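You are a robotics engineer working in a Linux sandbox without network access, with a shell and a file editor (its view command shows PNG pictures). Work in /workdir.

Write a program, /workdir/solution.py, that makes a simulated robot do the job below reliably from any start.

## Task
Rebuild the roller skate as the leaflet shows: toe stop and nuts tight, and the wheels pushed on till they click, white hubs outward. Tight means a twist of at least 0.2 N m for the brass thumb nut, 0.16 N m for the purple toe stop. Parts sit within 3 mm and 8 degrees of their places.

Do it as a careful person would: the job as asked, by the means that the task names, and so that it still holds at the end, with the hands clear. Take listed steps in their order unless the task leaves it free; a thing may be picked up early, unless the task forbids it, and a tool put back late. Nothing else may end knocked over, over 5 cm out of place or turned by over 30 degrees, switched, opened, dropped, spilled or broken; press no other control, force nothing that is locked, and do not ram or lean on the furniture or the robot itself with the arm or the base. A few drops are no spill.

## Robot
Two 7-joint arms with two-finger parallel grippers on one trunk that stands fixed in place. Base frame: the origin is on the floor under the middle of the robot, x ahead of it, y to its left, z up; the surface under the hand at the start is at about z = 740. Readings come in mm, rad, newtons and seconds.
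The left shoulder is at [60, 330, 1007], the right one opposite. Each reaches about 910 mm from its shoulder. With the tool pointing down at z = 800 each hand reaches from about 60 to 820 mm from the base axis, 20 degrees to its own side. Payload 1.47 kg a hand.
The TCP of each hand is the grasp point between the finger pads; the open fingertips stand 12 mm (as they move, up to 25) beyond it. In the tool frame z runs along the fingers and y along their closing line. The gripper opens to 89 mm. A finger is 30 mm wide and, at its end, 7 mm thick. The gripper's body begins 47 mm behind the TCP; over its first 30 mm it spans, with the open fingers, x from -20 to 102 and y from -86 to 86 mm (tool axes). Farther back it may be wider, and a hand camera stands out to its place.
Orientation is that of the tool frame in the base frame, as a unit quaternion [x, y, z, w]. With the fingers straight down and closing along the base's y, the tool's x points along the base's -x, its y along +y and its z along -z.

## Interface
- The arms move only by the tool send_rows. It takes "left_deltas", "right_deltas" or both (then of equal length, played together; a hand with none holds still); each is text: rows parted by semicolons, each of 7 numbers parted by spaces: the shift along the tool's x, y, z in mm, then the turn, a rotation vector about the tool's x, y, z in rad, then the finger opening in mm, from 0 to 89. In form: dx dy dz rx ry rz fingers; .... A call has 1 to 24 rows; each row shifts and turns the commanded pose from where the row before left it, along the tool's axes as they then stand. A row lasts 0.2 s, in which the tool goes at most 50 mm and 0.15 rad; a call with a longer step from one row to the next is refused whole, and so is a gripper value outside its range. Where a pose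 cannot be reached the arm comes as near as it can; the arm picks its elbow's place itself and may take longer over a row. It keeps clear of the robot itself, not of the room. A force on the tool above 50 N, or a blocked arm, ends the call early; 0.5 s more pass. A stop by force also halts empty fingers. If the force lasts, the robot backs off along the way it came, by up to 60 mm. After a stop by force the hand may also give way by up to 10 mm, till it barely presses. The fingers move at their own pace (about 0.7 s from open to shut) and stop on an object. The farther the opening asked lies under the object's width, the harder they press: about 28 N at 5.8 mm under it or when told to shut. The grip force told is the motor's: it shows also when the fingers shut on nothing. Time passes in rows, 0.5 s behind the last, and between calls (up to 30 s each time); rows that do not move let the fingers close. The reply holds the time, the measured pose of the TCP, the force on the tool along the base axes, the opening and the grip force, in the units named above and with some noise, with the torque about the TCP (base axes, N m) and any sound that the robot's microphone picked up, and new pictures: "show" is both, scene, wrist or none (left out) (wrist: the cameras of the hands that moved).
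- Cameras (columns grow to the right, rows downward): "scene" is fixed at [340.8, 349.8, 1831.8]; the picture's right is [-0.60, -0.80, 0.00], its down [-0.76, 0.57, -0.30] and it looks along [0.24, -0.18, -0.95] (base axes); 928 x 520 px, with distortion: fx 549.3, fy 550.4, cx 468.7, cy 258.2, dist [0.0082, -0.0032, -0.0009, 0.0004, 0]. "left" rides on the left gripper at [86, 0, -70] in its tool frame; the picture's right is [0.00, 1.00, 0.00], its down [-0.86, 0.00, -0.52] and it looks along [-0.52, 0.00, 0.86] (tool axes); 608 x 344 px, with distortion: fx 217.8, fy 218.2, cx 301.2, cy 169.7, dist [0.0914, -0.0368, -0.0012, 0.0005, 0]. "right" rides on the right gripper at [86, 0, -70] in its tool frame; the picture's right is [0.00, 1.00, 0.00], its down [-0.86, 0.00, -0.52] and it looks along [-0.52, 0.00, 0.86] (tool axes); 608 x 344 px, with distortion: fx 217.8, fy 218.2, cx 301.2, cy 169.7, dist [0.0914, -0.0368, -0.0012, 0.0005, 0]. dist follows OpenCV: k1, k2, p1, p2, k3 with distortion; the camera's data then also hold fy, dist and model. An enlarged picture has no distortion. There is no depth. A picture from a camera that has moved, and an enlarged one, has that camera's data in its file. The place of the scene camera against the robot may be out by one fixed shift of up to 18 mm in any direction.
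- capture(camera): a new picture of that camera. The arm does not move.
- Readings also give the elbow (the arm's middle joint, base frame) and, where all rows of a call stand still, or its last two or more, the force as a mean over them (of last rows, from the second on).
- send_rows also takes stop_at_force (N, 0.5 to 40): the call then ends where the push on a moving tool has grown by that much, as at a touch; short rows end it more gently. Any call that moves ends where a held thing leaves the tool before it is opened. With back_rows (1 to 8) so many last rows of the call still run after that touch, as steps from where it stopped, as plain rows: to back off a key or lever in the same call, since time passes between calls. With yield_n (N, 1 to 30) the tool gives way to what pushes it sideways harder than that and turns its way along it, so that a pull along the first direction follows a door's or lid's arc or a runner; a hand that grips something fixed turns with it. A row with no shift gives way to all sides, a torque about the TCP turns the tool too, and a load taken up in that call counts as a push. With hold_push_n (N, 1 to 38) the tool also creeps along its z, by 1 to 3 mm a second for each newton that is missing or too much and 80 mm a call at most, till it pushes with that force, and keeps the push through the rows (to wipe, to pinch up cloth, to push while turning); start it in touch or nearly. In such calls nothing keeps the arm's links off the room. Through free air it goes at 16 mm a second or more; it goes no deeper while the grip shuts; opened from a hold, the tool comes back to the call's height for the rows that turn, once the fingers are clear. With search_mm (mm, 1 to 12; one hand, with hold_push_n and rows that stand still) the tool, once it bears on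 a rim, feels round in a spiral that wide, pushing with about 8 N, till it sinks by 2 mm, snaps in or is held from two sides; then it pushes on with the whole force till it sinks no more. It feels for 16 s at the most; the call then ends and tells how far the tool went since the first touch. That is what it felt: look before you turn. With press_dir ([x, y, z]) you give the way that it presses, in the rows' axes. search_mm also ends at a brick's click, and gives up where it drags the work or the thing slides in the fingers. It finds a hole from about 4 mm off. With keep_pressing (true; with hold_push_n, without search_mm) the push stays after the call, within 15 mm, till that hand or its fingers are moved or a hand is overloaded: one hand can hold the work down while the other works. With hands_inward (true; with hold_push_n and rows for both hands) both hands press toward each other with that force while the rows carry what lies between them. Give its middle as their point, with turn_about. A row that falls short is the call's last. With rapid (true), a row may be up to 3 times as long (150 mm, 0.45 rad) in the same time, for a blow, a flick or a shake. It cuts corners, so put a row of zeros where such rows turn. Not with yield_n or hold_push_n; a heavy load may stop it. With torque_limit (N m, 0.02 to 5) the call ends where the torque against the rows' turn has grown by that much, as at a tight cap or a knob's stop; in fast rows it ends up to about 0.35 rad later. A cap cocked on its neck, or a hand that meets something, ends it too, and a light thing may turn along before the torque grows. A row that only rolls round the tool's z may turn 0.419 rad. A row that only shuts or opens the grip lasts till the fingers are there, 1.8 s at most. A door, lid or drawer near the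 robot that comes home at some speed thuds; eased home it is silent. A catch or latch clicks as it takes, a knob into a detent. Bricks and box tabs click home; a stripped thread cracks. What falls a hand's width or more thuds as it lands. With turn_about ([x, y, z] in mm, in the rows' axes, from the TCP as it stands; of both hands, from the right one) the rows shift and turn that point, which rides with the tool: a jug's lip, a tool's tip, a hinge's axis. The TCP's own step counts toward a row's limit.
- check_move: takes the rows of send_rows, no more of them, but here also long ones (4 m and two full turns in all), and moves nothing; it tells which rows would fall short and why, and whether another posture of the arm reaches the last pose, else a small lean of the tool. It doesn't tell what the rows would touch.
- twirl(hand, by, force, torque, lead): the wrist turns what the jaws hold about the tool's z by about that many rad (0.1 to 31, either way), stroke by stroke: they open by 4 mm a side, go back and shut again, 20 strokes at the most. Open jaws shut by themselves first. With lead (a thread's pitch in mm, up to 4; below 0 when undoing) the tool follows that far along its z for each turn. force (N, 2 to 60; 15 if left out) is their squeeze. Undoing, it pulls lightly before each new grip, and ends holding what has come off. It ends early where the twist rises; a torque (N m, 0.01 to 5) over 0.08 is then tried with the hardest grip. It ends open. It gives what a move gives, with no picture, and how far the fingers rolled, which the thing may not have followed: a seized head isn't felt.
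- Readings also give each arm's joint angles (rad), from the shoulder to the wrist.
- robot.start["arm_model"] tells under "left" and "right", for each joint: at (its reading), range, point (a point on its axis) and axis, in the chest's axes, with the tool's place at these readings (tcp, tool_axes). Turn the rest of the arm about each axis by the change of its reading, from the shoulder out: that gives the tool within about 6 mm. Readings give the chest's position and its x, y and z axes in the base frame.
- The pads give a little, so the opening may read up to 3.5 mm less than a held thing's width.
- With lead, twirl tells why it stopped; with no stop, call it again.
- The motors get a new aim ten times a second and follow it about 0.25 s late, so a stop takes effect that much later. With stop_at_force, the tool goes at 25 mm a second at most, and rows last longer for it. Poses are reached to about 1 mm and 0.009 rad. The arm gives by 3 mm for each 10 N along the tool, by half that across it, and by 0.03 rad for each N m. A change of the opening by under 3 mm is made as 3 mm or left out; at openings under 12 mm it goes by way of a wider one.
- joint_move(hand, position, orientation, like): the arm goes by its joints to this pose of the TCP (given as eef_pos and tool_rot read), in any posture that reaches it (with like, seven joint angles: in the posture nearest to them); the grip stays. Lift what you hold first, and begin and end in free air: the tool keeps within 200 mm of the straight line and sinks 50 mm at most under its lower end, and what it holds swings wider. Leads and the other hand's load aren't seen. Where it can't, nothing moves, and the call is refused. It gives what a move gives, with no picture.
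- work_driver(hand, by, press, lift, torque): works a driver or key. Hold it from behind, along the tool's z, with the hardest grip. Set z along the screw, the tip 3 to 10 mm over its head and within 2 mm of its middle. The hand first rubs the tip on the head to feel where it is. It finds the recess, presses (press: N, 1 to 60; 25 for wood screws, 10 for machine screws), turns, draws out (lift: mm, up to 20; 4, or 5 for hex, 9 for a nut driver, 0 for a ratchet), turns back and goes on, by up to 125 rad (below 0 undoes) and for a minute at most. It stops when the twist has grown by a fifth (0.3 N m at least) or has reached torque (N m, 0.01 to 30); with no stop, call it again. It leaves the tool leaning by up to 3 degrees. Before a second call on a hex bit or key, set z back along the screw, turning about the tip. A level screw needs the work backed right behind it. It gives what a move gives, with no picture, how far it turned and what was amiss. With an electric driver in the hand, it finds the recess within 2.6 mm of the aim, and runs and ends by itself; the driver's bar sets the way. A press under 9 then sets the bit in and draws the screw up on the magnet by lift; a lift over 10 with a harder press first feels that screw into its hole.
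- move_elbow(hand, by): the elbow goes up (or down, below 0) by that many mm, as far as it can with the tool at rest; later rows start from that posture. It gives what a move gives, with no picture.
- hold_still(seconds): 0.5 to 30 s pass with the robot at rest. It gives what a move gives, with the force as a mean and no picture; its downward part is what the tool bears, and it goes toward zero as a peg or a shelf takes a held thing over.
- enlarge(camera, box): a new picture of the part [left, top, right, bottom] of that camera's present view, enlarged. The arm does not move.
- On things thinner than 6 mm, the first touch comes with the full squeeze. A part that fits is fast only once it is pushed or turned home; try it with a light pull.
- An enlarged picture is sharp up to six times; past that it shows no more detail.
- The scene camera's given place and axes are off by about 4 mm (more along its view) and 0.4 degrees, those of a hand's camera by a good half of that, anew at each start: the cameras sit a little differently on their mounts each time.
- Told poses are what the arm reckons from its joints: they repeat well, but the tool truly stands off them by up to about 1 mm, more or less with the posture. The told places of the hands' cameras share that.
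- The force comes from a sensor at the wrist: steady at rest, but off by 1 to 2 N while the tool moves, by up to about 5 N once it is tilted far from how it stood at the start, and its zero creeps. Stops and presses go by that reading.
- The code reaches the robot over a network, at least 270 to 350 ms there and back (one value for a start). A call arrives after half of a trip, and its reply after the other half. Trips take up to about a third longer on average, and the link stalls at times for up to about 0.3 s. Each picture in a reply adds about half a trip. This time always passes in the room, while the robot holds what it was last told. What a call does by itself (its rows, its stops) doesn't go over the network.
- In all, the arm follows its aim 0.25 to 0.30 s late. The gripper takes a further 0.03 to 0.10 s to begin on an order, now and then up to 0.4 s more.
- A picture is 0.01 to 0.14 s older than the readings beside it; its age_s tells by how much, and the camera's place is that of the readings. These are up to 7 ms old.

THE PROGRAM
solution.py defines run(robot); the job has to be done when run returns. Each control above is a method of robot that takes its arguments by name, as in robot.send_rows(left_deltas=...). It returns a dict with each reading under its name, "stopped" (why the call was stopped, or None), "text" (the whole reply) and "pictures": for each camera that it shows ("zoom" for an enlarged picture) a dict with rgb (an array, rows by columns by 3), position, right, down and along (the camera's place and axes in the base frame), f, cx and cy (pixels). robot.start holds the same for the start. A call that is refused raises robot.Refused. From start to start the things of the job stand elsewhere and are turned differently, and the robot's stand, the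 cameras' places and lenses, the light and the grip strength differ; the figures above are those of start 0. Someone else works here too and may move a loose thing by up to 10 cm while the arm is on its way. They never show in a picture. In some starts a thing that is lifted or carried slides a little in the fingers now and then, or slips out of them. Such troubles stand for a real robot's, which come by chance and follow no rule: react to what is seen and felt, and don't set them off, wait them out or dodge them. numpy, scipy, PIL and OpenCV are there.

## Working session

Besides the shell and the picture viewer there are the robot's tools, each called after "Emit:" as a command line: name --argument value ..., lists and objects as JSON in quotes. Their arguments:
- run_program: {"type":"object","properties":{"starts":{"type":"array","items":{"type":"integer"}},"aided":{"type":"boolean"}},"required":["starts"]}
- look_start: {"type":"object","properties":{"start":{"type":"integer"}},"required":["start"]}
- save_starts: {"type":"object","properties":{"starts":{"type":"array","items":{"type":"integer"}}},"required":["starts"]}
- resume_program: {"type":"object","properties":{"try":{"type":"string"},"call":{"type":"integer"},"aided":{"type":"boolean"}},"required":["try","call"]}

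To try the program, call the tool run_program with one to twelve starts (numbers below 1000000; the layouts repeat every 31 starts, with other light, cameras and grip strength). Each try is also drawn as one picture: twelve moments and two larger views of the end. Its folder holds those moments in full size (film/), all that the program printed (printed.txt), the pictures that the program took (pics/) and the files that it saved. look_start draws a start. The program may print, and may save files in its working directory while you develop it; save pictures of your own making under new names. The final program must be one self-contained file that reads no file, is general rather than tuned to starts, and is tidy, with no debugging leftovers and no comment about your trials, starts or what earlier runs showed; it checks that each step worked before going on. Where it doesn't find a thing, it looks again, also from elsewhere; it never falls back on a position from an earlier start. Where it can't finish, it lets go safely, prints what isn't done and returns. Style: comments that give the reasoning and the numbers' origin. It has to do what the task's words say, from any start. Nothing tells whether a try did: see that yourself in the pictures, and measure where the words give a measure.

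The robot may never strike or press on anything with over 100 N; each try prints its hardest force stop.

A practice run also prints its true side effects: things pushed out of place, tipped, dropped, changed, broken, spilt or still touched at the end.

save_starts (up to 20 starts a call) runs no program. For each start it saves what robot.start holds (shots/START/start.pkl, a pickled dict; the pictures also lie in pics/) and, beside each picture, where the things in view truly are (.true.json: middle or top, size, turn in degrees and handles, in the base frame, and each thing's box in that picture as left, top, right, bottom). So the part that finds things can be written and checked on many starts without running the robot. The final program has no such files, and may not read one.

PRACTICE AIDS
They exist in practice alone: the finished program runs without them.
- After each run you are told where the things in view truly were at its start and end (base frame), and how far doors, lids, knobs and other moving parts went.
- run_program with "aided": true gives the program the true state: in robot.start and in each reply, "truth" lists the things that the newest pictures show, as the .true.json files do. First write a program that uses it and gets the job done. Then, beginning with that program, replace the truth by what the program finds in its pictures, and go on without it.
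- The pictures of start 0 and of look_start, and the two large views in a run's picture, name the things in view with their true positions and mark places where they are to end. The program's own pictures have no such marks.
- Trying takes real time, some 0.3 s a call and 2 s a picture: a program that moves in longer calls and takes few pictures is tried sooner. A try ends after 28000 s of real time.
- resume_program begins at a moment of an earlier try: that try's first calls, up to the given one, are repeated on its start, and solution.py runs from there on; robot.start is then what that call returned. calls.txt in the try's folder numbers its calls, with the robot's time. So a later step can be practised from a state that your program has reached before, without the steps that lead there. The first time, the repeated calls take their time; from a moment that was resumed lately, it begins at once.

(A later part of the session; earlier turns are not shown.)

View /workdir/runs/021_start1/film.png

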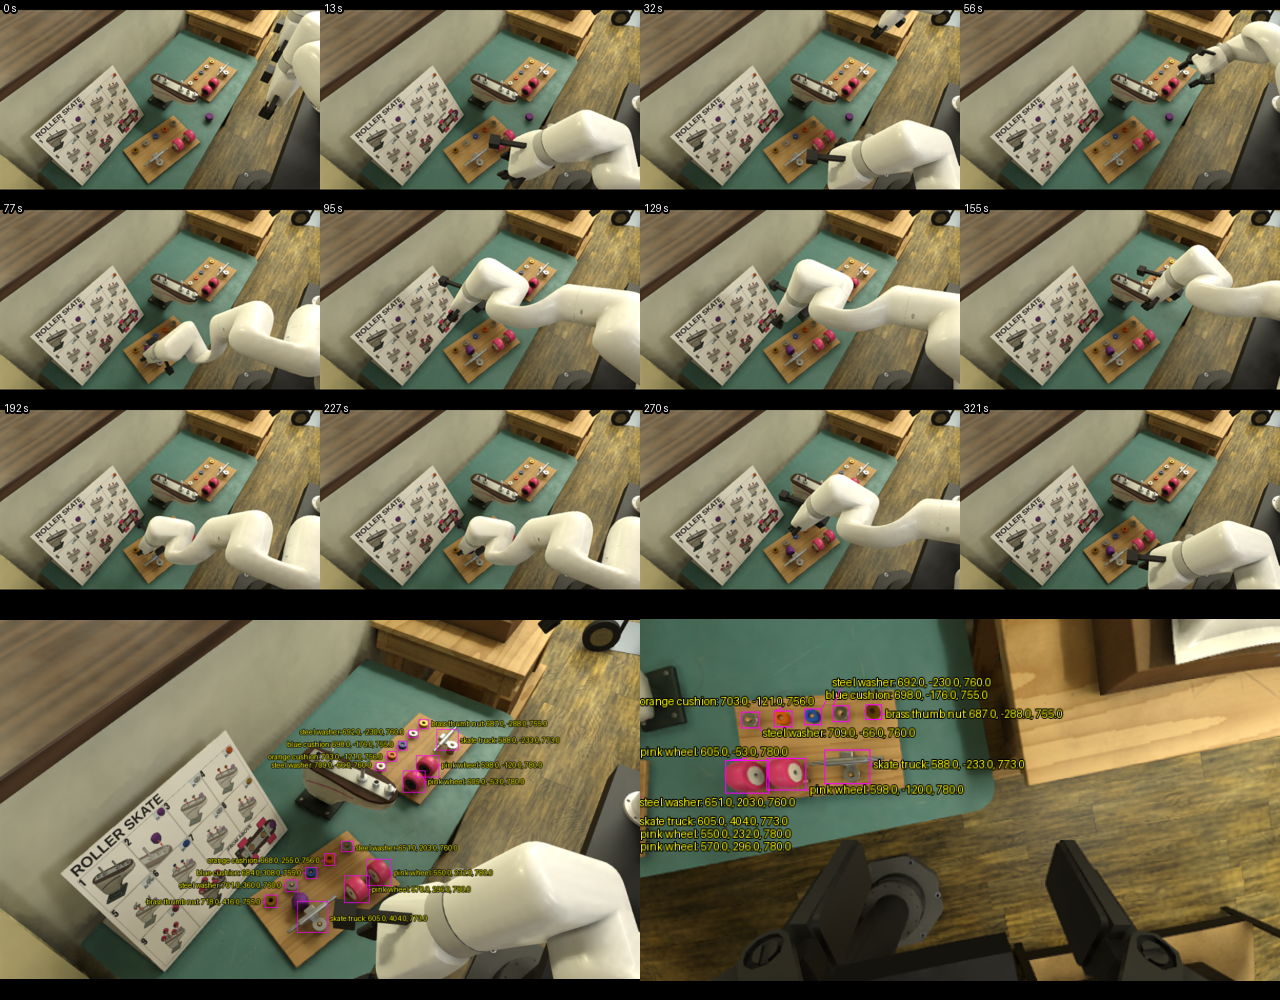

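```bash
cd /workdir/dev; ls; wc -l *.py; cat mk.sh; cat geo.py
```

```text
arm.py
cal.py
dbg.py
e1.py
e10.py
e2.py
e3.py
e4.py
e5.py
e6.py
e7.py
e8.py
e9.py
ex.py
geo.py
harness.py
job.py
job_old.py
lib0.py
main.py
meas.py
mk.sh
models.py
plan.py
sheet.py
stub.py
t1.py
t2.py
t3.py
t4.py
t5.py
t6.py
t7.py
t8.py
t9.py
tri.py
   178 arm.py
    36 cal.py
    24 dbg.py
    18 e1.py
    17 e10.py
    38 e2.py
    40 e3.py
    77 e4.py
    13 e5.py
    11 e6.py
    15 e7.py
    15 e8.py
    17 e9.py
    88 ex.py
   354 geo.py
    36 harness.py
   539 job.py
   274 job_old.py
    86 lib0.py
    17 main.py
    71 meas.py
   196 models.py
   196 plan.py
    13 sheet.py
    14 stub.py
    20 t1.py
    14 t2.py
    10 t3.py
    10 t4.py
     8 t5.py
    12 t6.py
    14 t7.py
    10 t8.py
    19 t9.py
    16 tri.py
  2516 total
#!/bin/bash
# mk.sh main [resume-file]
cd /workdir/dev
{ cat geo.py models.py arm.py plan.py job.py $EXTRA dbg.py stub.py harness.py $1.py; echo "RESUME = '$2'"; } > ../solution.py
python3 -m py_compile ../solution.py
import collections
import functools
import itertools
import math

import cv2
import numpy as np
from scipy.optimize import linear_sum_assignment
from scipy.spatial.transform import Rotation

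X, Y, Z = np.eye(3)
rad = math.radians
FIXED = 1e-4  # the leeway of a shift or turn that a fit must leave alone


# ---------------------------------------------------------------- geometry
# A pose is a 4 x 4 matrix; lengths are mm, angles rad.

def unit(v):
    v = np.asarray(v, float)
    return v / np.maximum(np.linalg.norm(v, axis=-1, keepdims=True), 1e-9)


def spin(rotvec):
    return cv2.Rodrigues(np.asarray(rotvec, float))[0]


def rotvec_of(R):
    return Rotation.from_matrix(R).as_rotvec()


def pose(p=(0, 0, 0), R=None):
    T = np.eye(4)
    T[:3, 3] = p
    if R is not None:
        T[:3, :3] = R
    return T


def inverse(T):
    return pose(-T[:3, :3].T @ T[:3, 3], T[:3, :3].T)


def apply(T, points):
    return np.asarray(points, float) @ T[:3, :3].T + T[:3, 3]


def shifted(T, by):
    return pose(T[:3, 3] + by, T[:3, :3])


def turned(T, rotvec, about):
    """The pose T after a turn about an axis through the point `about`."""
    R = spin(rotvec)
    return pose(about + R @ (T[:3, 3] - about), R @ T[:3, :3])


def frame(axis):
    """Some rotation whose z is `axis`."""
    z = unit(axis)
    y = unit(np.cross(z, X if abs(z[0]) < 0.9 else -Z))
    return np.c_[np.cross(y, z), y, z]


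def bearing(v):
    return math.atan2(v[1], v[0])


def wrap(angle):
    return (angle + math.pi) % (2 * math.pi) - math.pi


class Solid:
    """A box, or a cylinder along its own z, by its pose and half sizes."""

    def __init__(self, T, half, is_round, drawn=True):
        self.T, self.half, self.is_round, self.drawn = T, np.array(half, float), is_round, drawn

    def moved(self, T):
        return Solid(T @ self.T, self.half, self.is_round, self.drawn)

    def local(self, points):
        return (points - self.T[:3, 3]) @ self.T[:3, :3]

    def distance(self, points):
        q = np.abs(self.local(points))
        if self.is_round:
            q = np.stack([np.hypot(q[..., 0], q[..., 1]), q[..., 2]], -1) - self.half[1:]
        else:
            q = q - self.half
        return np.linalg.norm(np.maximum(q, 0), axis=-1) + np.minimum(q.max(-1), 0)

    def hides(self, eye, points):
        """Which points it hides; it is shrunk a little so as not to hide its own outline."""
        o, d, half = self.local(eye), self.local(points) - self.local(eye), self.half - 0.15
        d[np.abs(d) < 1e-9] = 1e-9
        a, b = (-half - o) / d, (half - o) / d
        enter, leave = np.minimum(a, b).max(1), np.maximum(a, b).min(1)
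        if self.is_round:
            dd = d[:, 0] ** 2 + d[:, 1] ** 2
            mid = -(d[:, :2] @ o[:2]) / dd
            chord = np.sqrt(np.maximum(mid ** 2 - (o[:2] @ o[:2] - half[0] ** 2) / dd, 0))
            enter, leave = np.maximum(enter, mid - chord), np.minimum(leave, mid + chord)
        return (enter < leave) & (enter < 1) & (leave > 0)

    def edges(self, eye, step):
        """Its rims and outline as seen from `eye`: a list of (points, tangents)."""
        c, R, h = self.T[:3, 3], self.T[:3, :3], self.half
        if self.is_round:
            ends = [c - h[2] * R[:, 2], c + h[2] * R[:, 2]]
            found = [circle(end, R, h[0], step) for end in ends]
            e = self.local(eye)
            if math.hypot(e[0], e[1]) > 1.05 * h[0]:
                for side in (-1, 1):
                    a = bearing(e) + side * math.acos(h[0] / math.hypot(e[0], e[1]))
                    out = h[0] * (R[:, 0] * math.cos(a) + R[:, 1] * math.sin(a))
                    found.append(line(ends[0] + out, ends[1] + out, step))
            return found
        arms = (R * h).T
        return [line(mid - arms[i], mid + arms[i], step) for i in range(3)
                for mid in (c + s * arms[i - 1] + t * arms[i - 2] for s in (-1, 1) for t in (-1, 1))]


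def rod(radius, start, end, drawn=True):
    start, end = np.array(start, float), np.array(end, float)
    return Solid(pose((start + end) / 2, frame(end - start)),
                 [radius, radius, np.linalg.norm(end - start) / 2], True, drawn)


def post(radius, z0, z1, x=0.0, y=0.0, drawn=True):
    return rod(radius, (x, y, z0), (x, y, z1), drawn)


def box(xs, ys, zs, drawn=True):
    spans = np.array([xs, ys, zs], float)
    return Solid(pose(spans.mean(1)), np.abs(spans[:, 1] - spans[:, 0]) / 2, False, drawn)


def circle(centre, R, radius, step):
    a = np.linspace(0, 2 * math.pi, max(12, int(2 * math.pi * radius / step)), endpoint=False)[:, None]
    return (centre + radius * (np.cos(a) * R[:, 0] + np.sin(a) * R[:, 1]),
            np.cos(a) * R[:, 1] - np.sin(a) * R[:, 0])


def line(a, b, step):
    n = max(1, int(np.linalg.norm(b - a) / step))
    return a + (np.arange(n)[:, None] + 0.5) / n * (b - a), np.tile(unit(b - a), (n, 1))


def skin(solids, step):
    """Points spread over the surfaces of solids, their edges included."""
    points = []
    for s in solids:
        axes = [np.linspace(-h, h, max(2, math.ceil(2 * h / step) + 1)) for h in s.half]
        grid = np.stack(np.meshgrid(*axes), -1).reshape(-1, 3)
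        grid = grid[(np.abs(grid) > s.half - 1e-6).any(1)]
        if s.is_round:  # squeeze the square section into a round one
            grid[:, :2] = unit(grid[:, :2]) * np.abs(grid[:, :2]).max(1, keepdims=True)
        points.append(apply(s.T, grid))
    return np.concatenate(points)


class Shape:
    """A thing's solids, and level circles (x, y, z, radius) on them: holes, hubs, chamfers."""

    def __init__(self, solids, circles=()):
        self.solids, self.circles = list(solids), list(circles)

    def placed(self, T):
        return [s.moved(T) for s in self.solids]

    def edges(self, T, eye, step, screens=()):
        """Points and tangents of the edges that `eye` sees with the thing at T, past the solids `screens`."""
        solids = self.placed(T)
        found = [e for s in solids if s.drawn for e in s.edges(eye, step)]
        found += [circle(apply(T, c[:3]), T[:3, :3], c[3], step) for c in self.circles]
        points, tangents = (np.concatenate(part) for part in zip(*found))
        seen = np.ones(len(points), bool)
        for s in solids + list(screens):
            seen &= ~s.hides(eye, points)
        return points[seen], tangents[seen]


# ---------------------------------------------------------------- pictures

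def camera_of(picture):
    """The told pose of a picture's camera: x to the right, y down, z along the view."""
    return pose(picture['position'], spin(rotvec_of(np.c_[picture['right'], picture['down'], picture['along']])))


class View:
    """A picture with its camera; `screens` are solids known to stand in it (the fingers)."""

    def __init__(self, picture, camera=None, screens=()):
        camera = camera_of(picture) if camera is None else camera
        self.rgb, self.eye, self.axes = np.asarray(picture['rgb']), camera[:3, 3], camera[:3, :3].T
        self.f = np.array([picture['f'], picture.get('fy', picture['f'])])
        self.centre = np.array([picture['cx'], picture['cy']])
        self.dist = np.array(picture.get('dist', np.zeros(5)), float)
        self.size = np.array(self.rgb.shape[1::-1])
        self.screens = list(screens)

    def project(self, points):
        v = (np.asarray(points, float) - self.eye) @ self.axes.T
        depth = np.maximum(v[..., 2], 1.0)
        x, y = v[..., 0] / depth, v[..., 1] / depth
        k1, k2, p1, p2, _ = self.dist
        r2 = np.minimum(x * x + y * y, 3.0)  # the lens model folds back beyond the picture's corners
        k = 1 + k1 * r2 + k2 * r2 * r2
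        u = np.stack([x * k + 2 * p1 * x * y + p2 * (r2 + 2 * x * x),
                      y * k + 2 * p2 * x * y + p1 * (r2 + 2 * y * y)], -1)
        return u * self.f + self.centre

    def inside(self, uv, margin=1):
        return ((uv >= margin) & (uv <= self.size - 1 - margin)).all(-1)

    def ray(self, uv):
        aim = (np.asarray(uv, float) - self.centre) / self.f
        v = aim.copy()
        for _ in range(12):  # undo the distortion by iteration
            d = np.concatenate([v, np.ones(v.shape[:-1] + (1,))], -1) @ self.axes
            v = v + aim - (self.project(self.eye + 100 * d) - self.centre) / self.f
        return unit(d)

    def on_level(self, uv, z):
        d = self.ray(uv)
        return self.eye + d * (z - self.eye[2]) / np.minimum(d[..., 2:], -1e-3)

    def pixel_size(self, point):
        return max((point - self.eye) @ self.axes[2], 20.0) / self.f[0]

    def slopes(self):
        """Each colour's slope along columns and rows, in units of the picture's own grain."""
        image = cv2.GaussianBlur(np.log(self.rgb.astype(np.float32) + 30), (0, 0), 0.9)
        gx, gy = cv2.Sobel(image, -1, 1, 0), cv2.Sobel(image, -1, 0, 1)
        grain = np.float32(np.clip(np.percentile(np.sqrt((gx ** 2 + gy ** 2).sum(2)), 35), 0.03, 0.09))
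        return gx / grain, gy / grain

    def directions(self):
        """The direction of the edge at each pixel, as a vector at twice its angle: an edge has no front or back."""
        gx, gy = self.slopes
        xx, yy, xy = (gx * gx).sum(2), (gy * gy).sum(2), (gx * gy).sum(2)
        return cv2.GaussianBlur(np.dstack([xx - yy, 2 * xy]) / (xx + yy + 4)[..., None], (0, 0), 1.2)

    def outline(self, shape, T, screens=(), spacing=3.0):
        """The shape's visible edges: their points in space and in the picture, and their normals there."""
        step = spacing * self.pixel_size(T[:3, 3])
        points, tangents = shape.edges(T, self.eye, step, self.screens + list(screens))
        uv = self.project(points)
        along = unit(self.project(points + 0.05 * tangents) - uv)
        return points, uv, np.c_[-along[:, 1], along[:, 0]]

    def edge_peaks(self, uv, normals, reach):
        """Where edges cross each normal within `reach` pixels, and how clear they are (0 to 1)."""
        offsets = np.arange(-reach - 1, reach + 1.1, 0.5)
        at = (uv[:, None] + offsets[:, None] * normals[:, None]).astype(np.float32)
        gx, gy = (cv2.remap(g, at[..., 0], at[..., 1], cv2.INTER_LINEAR) for g in self.slopes)
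        nx, ny = normals[:, 0, None, None], normals[:, 1, None, None]
        across = np.linalg.norm(gx * nx + gy * ny, axis=2)
        lengthwise = np.linalg.norm(gx * ny - gy * nx, axis=2)
        before, here, after = across[:, :-4], across[:, 2:-2], across[:, 4:]
        peak = (here >= across[:, 1:-3]) & (here > across[:, 3:-1])
        between = np.clip((after - before) / np.maximum(2 * (2 * here - before - after), 1e-6), -0.5, 0.5)
        excess = np.maximum(here - 1.5 * lengthwise[:, 2:-2] - 0.7, 0)
        return offsets[2:-2] + between, peak * excess / (excess + 1.5)


def edge_misfits(view, shape, T, screens, reach):
    """For each edge point of the shape, the likeliest edge of the picture within `reach` pixels."""
    points, uv, normals = view.outline(shape, T, screens)
    keep = view.inside(uv, 3)
    points, uv, normals = points[keep], uv[keep], normals[keep]
    if not len(points):
        return points, normals, np.zeros(0), np.zeros(0)
    offsets, clear = view.edge_peaks(uv, normals, math.ceil(reach))
    weights = clear * np.exp(-2 * (offsets / reach) ** 2)
    best = np.arange(len(uv)), weights.argmax(1)
    return points, normals, offsets[best], weights[best]


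def support(shape, T, views, screens=()):
    """How well the pictures bear out the shape at T: 0 for no edge in place, near 1 for all of them."""
    weights = np.concatenate([edge_misfits(v, shape, T, screens, 2.5)[3] for v in views])
    return float(weights.sum() / max(len(weights), 40))


def fit(shape, guess, views, leeway, screens=(), reach=8.0, axes=None):
    """Pulls the shape's edges onto those of the pictures and returns its pose.

    leeway: how far the guess may be off, as three shifts and three turns along `axes` (else the base's).
    """
    basis = np.kron(np.eye(2), np.eye(3) if axes is None else axes)
    stiffness = basis @ np.diag(1 / np.square(leeway)) @ basis.T
    T = guess
    for reach in np.r_[np.geomspace(reach, 2.5, 6), 2.5, 2.5]:
        lhs = stiffness.copy()
        rhs = -stiffness @ np.r_[T[:3, 3] - guess[:3, 3], rotvec_of(T[:3, :3] @ guess[:3, :3].T)]
        for view in views:
            points, normals, offsets, weights = edge_misfits(view, shape, T, screens, reach)
            uv = view.project(points)
            push = np.stack([((view.project(points + 0.01 * a) - uv) * normals).sum(1) / 0.01 for a in (X, Y, Z)], 1)
            J = np.c_[push, np.cross(points - T[:3, 3], push)]
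            weights = weights / 8  # neighbouring points share their errors
            lhs += J.T @ (J * weights[:, None])
            rhs += J.T @ (weights * offsets)
        step = np.linalg.solve(lhs, rhs)
        T = shifted(turned(T, step[3:], T[:3, 3]), step[:3])
    return T


def best_fit(shape, guesses, views, leeway, screens=(), **options):
    """The best of the fits from several guesses, as (support, pose)."""
    fits = [fit(shape, guess, views, leeway, screens, **options) for guess in guesses]
    return max(((support(shape, T, views, screens), T) for T in fits), key=lambda f: f[0], default=(0.0, None))


def search(shape, guess, view, reach, screens=(), across=Z, count=1):
    """Slides the shape's outline over the picture, up to `reach` mm; returns the best (score, pose) pairs.

    The poses are shifted in the plane whose normal is `across`. Edges score by their direction alone,
    so that clutter averages out and faint steel edges count like strong ones.
    """
    _, uv, normals = view.outline(shape, guess, screens, 2.0)
    if len(uv) < 12:
        return []
    span = int(min(reach / view.pixel_size(guess[:3, 3]), 400)) + 1
    low = np.floor(uv.min(0)).astype(int)
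    size = np.ceil(uv.max(0)).astype(int) - low + 1
    if size.max() > 1500:
        return []
    template = np.zeros((size[1], size[0], 2), np.float32)
    cells = np.rint(uv - low).astype(int)
    np.add.at(template, (cells[:, 1], cells[:, 0]),
              np.c_[normals[:, 0] ** 2 - normals[:, 1] ** 2, 2 * normals[:, 0] * normals[:, 1]] / len(uv))
    move = np.float32([[1, 0, span - low[0]], [0, 1, span - low[1]]])
    scores = cv2.matchTemplate(cv2.warpAffine(view.directions, move, tuple(int(n) for n in size + 2 * span)),
                               template, cv2.TM_CCORR)
    found, middle = [], view.project(guess[:3, 3])
    for _ in range(count):
        _, score, _, at = cv2.minMaxLoc(scores)
        d = view.ray(middle + at - span)
        found.append((score, pose(view.eye + d * ((guess[:3, 3] - view.eye) @ across) / (d @ across), guess[:3, :3])))
        cv2.circle(scores, at, max(3, int(3 / view.pixel_size(guess[:3, 3]))), -1.0, -1)
    return found


def recognise(shape, guesses, view, reach, leeway, count=1, wanted=lambda T: True):
    """The best fit among the `wanted` poses that searches from all the guesses turn up, as (support, pose)."""
    found = sorted((f for guess in guesses for f in search(shape, guess, view, reach, count=count)), key=lambda f: -f[0])
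    likeliest = itertools.islice((T for _, T in found if wanted(T)), 10)
    # A thing's outline changes with its place in the picture, so search once more from close by.
    return best_fit(shape, [G for T in likeliest for _, G in search(shape, T, view, 6)], [view], leeway)
```

```bash
cd /workdir/dev; cat models.py
```

```text
# ---------------------------------------------------------------- the kit
# Sizes are those of the kit's parts, measured with the hand cameras.

TABLE_Z = 740.0     # the task's height of the top; every grip and fit measures its own heights
PLATE_HEIGHT = 160.0
BOARD_THICKNESS = 10.0

# Skate frame: the middle of the plate's top between the kingpins, x toward the heel, z up.
KINGPIN_X = {'front': -42.0, 'rear': 42.0}
SEAT_TOP, KINGPIN_TOP = 8.0, 58.0
STUD_X, BOSS_TOP, STUD_TOP = -111.0, 14.0, 26.0


def skate_shape():
    solids = [box((-121, 103), (-19.6, 19.6), (-3, 0)),
              post(10.7, 0, BOSS_TOP - 0.4, STUD_X), post(4, BOSS_TOP, STUD_TOP - 1.3, STUD_X),
              post(3, BOSS_TOP, STUD_TOP, STUD_X, drawn=False),
              # sole, boot and stand matter only as things to keep clear of
              box((-130, 122), (-46, 46), (-75, -4), False), box((-30, 122), (-46, 46), (-160, -75), False)]
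    circles = [(STUD_X, 0, STUD_TOP, 3.0)]
    for x in KINGPIN_X.values():
        cup = x + math.copysign(36, x)
        solids += [post(12.2, 0, SEAT_TOP - 0.5, x), post(4.55, SEAT_TOP, 46, x),
                   post(4.87, 46, KINGPIN_TOP - 1.3, x), post(4, 46, KINGPIN_TOP, x, drawn=False),
                   post(8, 0, 13.8, cup)]
        circles += [(x, 0, KINGPIN_TOP, 4.0), (cup, 0, 13.8, 5.7)]
    return Shape(solids, circles)


SKATE = skate_shape()


class Kind:
    """One sort of part. `width` is what the fingers span; `face` is a radius on which its colour shows.

    `ups` are the directions in its own frame that can point up as it lies about, the handiest first.
    """

    def __init__(self, name, shape, width, height, colour, face, ups=(Z, X)):
        self.name, self.shape, self.width, self.height = name, shape, width, height
        self.colour, self.face, self.ups = colour, face, unit(ups)
        self.skin = skin(shape.solids, 6)

    def lying(self, up, at, yaw=0.0):
        """Its pose at rest on a level top at the point `at`."""
        return pose(at - (self.skin @ up).min() * Z, spin(yaw * Z) @ frame(up).T)


def ring(name, radius, hole, height, colour):
    shape = Shape([post(radius, -height / 2, height / 2)], [(0, 0, s * height / 2, hole) for s in (-1, 1)])
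    return Kind(name, shape, 2 * radius, height, colour, (radius + hole) / 2)


# Round parts have their origin in the middle and z along the hole: up on the skate, or outward for a wheel.
WASHER = ring('steel washer', 13.3, 5.2, 5.0, 'steel')
ORANGE = ring('orange cushion', 12.2, 5.25, 12.0, 'orange')
BLUE = ring('blue cushion', 12.25, 5.25, 11.0, 'blue')
NUT = Kind('brass thumb nut', Shape([post(13.3, -4.5, 4.5), post(12.3, -5.5, 5.5, drawn=False)],  # knurl, flat faces
                                    [(0, 0, z, r) for z in (-5.5, 5.5) for r in (5.3, 12.35)]), 26.0, 11.0, 'brass', 9.0)
TOE_STOP = Kind('toe stop', Shape([post(19, -4.4, 11.7), post(16, 0, 14.8, drawn=False),
                                   post(10, -15, 0, drawn=False)], [(0, 0, 14.8, 16)]),
                38.0, 30.0, 'purple', 12.0, (Z, X, -Z))
WHEEL = Kind('wheel', Shape([post(26.55, -12, 12), post(24.55, -15, 15, drawn=False)],  # tread, sides
                            [(0, 0, z, r) for z in (-15, 15) for r in (24.55, 16.6)] + [(0, 0, -15, 5.3)]),
             54.0, 30.0, 'pink', 21.0, (X, Z, -Z))

# Truck frame: the middle of its ring, x toward the pivot, y along the axle.
AXLE_X, AXLE_Z, TUBE_END, AXLE_END = 24.0, 12.0, 35.5, 63.3
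WHEEL_SEAT = 36.0
TRUCK = Kind('truck', Shape([post(14.58, -3, 3),
                             rod(6.9, (AXLE_X, -TUBE_END, AXLE_Z), (AXLE_X, TUBE_END, AXLE_Z)),
                             rod(3.8, (AXLE_X, -AXLE_END, AXLE_Z), (AXLE_X, AXLE_END, AXLE_Z)),
                             box((22, 41), (-11, 11), (-2, 14), False), box((13, 24), (-8, 8), (-3, 4), False),
                             post(4, -27, 0, 36, drawn=False)], [(0, 0, s, 5.45) for s in (-3, 3)]),
             14.0, 6.0, 'steel', 10.0,
             # off its stand it rests on pivot, ring and one axle end, or on its block, or upside down
             ((0.39, 0.43, 0.81), (0.39, -0.43, 0.81), -X, (0.38, 0, -0.92)))


def board_layout(side):
    """The parts on a board and the board itself, from its top under the blue cushion, x away from the wheels.

    side: +1 where the nut lies toward +y, -1 for the mirror image. Washers and the truck stand on raised pegs.
    """
    parts = [(kind, pose((0, side * y, z))) for kind, y, z in
             ((WASHER, -110, 10.5), (ORANGE, -55, 6), (BLUE, 0, 5.5), (WASHER, 55, 10.5), (NUT, 113, 5.5))]
    parts.append((TRUCK, pose((-117, side * 68, 27.2))))
    parts += [(WHEEL, pose((-105, side * y, 30), frame(side * Y))) for y in (-113, -45)]
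    solids = [box((-148, 38.5), (side * -143, side * 153), (-BOARD_THICKNESS, 0))]
    pegs = ((7, 8, 0, -110), (4, 17, 0, -110), (4, 12, 0, -55), (4, 12, 0, 0), (7, 8, 0, 55), (4, 17, 0, 55),
            (11, 24, -117, 68), (4, 35, -117, 68))
    solids += [post(radius, 0, top, x, side * y, drawn=False) for radius, top, x, y in pegs]
    solids += [box((x - 2.5, x + 2.5), (side * y - 21, side * y + 21), (0, 6), False)  # the wheels' rails
               for x in (-120, -90) for y in (-113, -45)]
    return parts, Shape(solids)


# ---------------------------------------------------------------- the hand
# Tool frame. The figures are the task's, with the outline filled in from pictures of the hand.

OPEN = 89.0


def fingertip(gap):
    """How far the fingertips stand beyond the TCP: they swing on 55 mm links, from 12 mm (open) to 25."""
    return math.sqrt(55 ** 2 - (gap / 2 - 9) ** 2) - 30


def finger_solids(gap, pad=0.0):
    g, tip = gap / 2, fingertip(gap)
    return [box((-half - pad, half + pad), (s * (g + y0 - pad), s * (g + y1 + pad)), (tip + z0, tip + z1 + pad))
            for s in (-1, 1) for half, y0, y1, z0, z1 in
            ((15, 0, 7.5, -38, 0), (15, 5, 14, -42, -12), (12, 2, 25, -57, -36), (10, 10, 52, -100, -52))]


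HAND_BODY = [box((-20, 20), (-45, 45), (-77, -47)), box((-32, 32), (-50, 50), (-135, -77)),
             post(44, -290, -135), box((-62, -30), (-18, 18), (-118, -72)),
             box((72, 103), (-15, 15), (-98, -64)), rod(7, (30, 0, -120), (86, 0, -80))]


def pads_shape(gap):
    """The fingertips as the hand's own camera sees them: a rubber pad on a plate."""
    g, tip = gap / 2, fingertip(gap)
    return Shape([box((-15, 15), (s * (g + y0), s * (g + y1)), (tip - 70, tip + z1))
                  for s in (-1, 1) for y0, y1, z1 in ((0, 2, -1.0), (2.2, 7.6, -0.15))])


# ---------------------------------------------------------------- finding things

# Hue from and to (degrees), saturation from and to, brightness from and to.
COLOURS = {'pink': (325, 363, 0.45, 1, 0.15, 1), 'purple': (268, 322, 0.3, 1, 0.1, 1),
           'blue': (195, 250, 0.3, 1, 0.1, 1), 'orange': (12, 30, 0.7, 1, 0.25, 1),
           'brass': (31, 62, 0.72, 1, 0.1, 1), 'steel': (0, 360, 0, 0.52, 0.15, 1),
           'wood': (26, 46, 0.4, 0.85, 0.2, 1)}


def has_colour(rgb, name):
    hsv = cv2.cvtColor(np.atleast_2d(rgb).reshape(1, -1, 3).astype(np.float32) / 255, cv2.COLOR_RGB2HSV)
    h, s, v = hsv[0].T
    h0, h1, s0, s1, v0, v1 = COLOURS[name]
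    return (((h - h0) % 360 <= h1 - h0) & (s >= s0) & (s <= s1) & (v >= v0) & (v <= v1)).reshape(np.shape(rgb)[:-1])


def colours_at(view, points):
    """The picture's colours where these points are; black outside it."""
    uv = view.project(points).astype(np.float32)
    flat = uv.reshape(-1, uv.shape[-2], 2) if uv.ndim > 2 else uv[None]
    return cv2.remap(view.rgb, flat[..., 0], flat[..., 1], cv2.INTER_LINEAR).reshape(uv.shape[:-1] + (3,))


def blobs(view, colour, z, least, most):
    """Patches of a colour whose area at the height z lies between the two (mm²): their middles at that height."""
    mask = cv2.morphologyEx(has_colour(view.rgb, colour).astype(np.uint8), cv2.MORPH_CLOSE, np.ones((3, 3)))
    _, _, stats, middles = cv2.connectedComponentsWithStats(mask)
    found = [(stat[cv2.CC_STAT_AREA], view.on_level(uv, z)) for stat, uv in zip(stats[1:], middles[1:]) if stat[4] > 4]
    found = [(area * view.pixel_size(p) ** 2, p) for area, p in found if np.hypot(*p[:2]) < 1150]
    return [p for area, p in sorted(found, key=lambda f: -f[0]) if least < area < most]


def spot_boards(view):
    """Boards in a picture as (score, pose, side): from each blue patch, the turn that puts the rest in place."""
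    z = TABLE_Z + BOARD_THICKNESS
    yaws = np.radians(np.arange(0, 360, 2))
    turns = Rotation.from_rotvec(yaws[:, None] * Z).as_matrix()
    patch = np.array([(x, y, 0) for x in (-8, 0, 8) for y in (-8, 0, 8)])
    signs = [('pink', 0.25, patch + (-105, -113, 35)), ('pink', 0.25, patch + (-105, -45, 35)),
             ('orange', 0.25, patch + (0, -55, 12)),
             ('wood', 0.25, np.array([(x, y, 0) for x in (-45, 28) for y in (-125, -60, 20, 85, 140)]))]
    found = []
    for blue in blobs(view, 'blue', z + BLUE.height, 150, 900)[:8]:
        origin = np.r_[blue[:2], z]
        for side in (-1, 1):
            score = sum(weight * has_colour(colours_at(view, origin + (points * (1, side, 1)) @ turns.transpose(0, 2, 1)),
                                            colour).mean(1) for colour, weight, points in signs)
            score = sum(np.roll(score, k) for k in range(-2, 3)) / 5
            found.append((float(score.max()), pose(origin, turns[score.argmax()]), side))
    return sorted((f for f in found if f[0] > 0.55), key=lambda f: -f[0])


def shows_colour(view, kind, T):
    points = circle(T[:3, 3], frame(T[:3, 3] - view.eye), kind.face, 1)[0]
    return has_colour(colours_at(view, points), kind.colour).mean() > 0.3


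def white_side_out(view, T):
    """A wheel's pose with z toward its white hub, if the camera sees enough of one side to tell."""
    side = math.copysign(1, (view.eye - T[:3, 3]) @ T[:3, 2])
    face = T[:3, 3] + side * WHEEL.height / 2 * T[:3, 2]
    if side * unit(view.eye - face) @ T[:3, 2] < 0.2:
        return T
    hub, tyre = (np.median(colours_at(view, circle(face, T[:3, :3], r, 1)[0]), 0) for r in (12, WHEEL.face))
    print('  hub', side, round(side * unit(view.eye - face) @ T[:3, 2], 2), hub, tyre)  #D
    is_white = hub[1] > 0.5 * tyre[0]  # a white hub is about as green as the pink beside it is red, a black one a fifth
    return T if is_white == (side > 0) else T @ pose(R=spin(math.pi * X))
```

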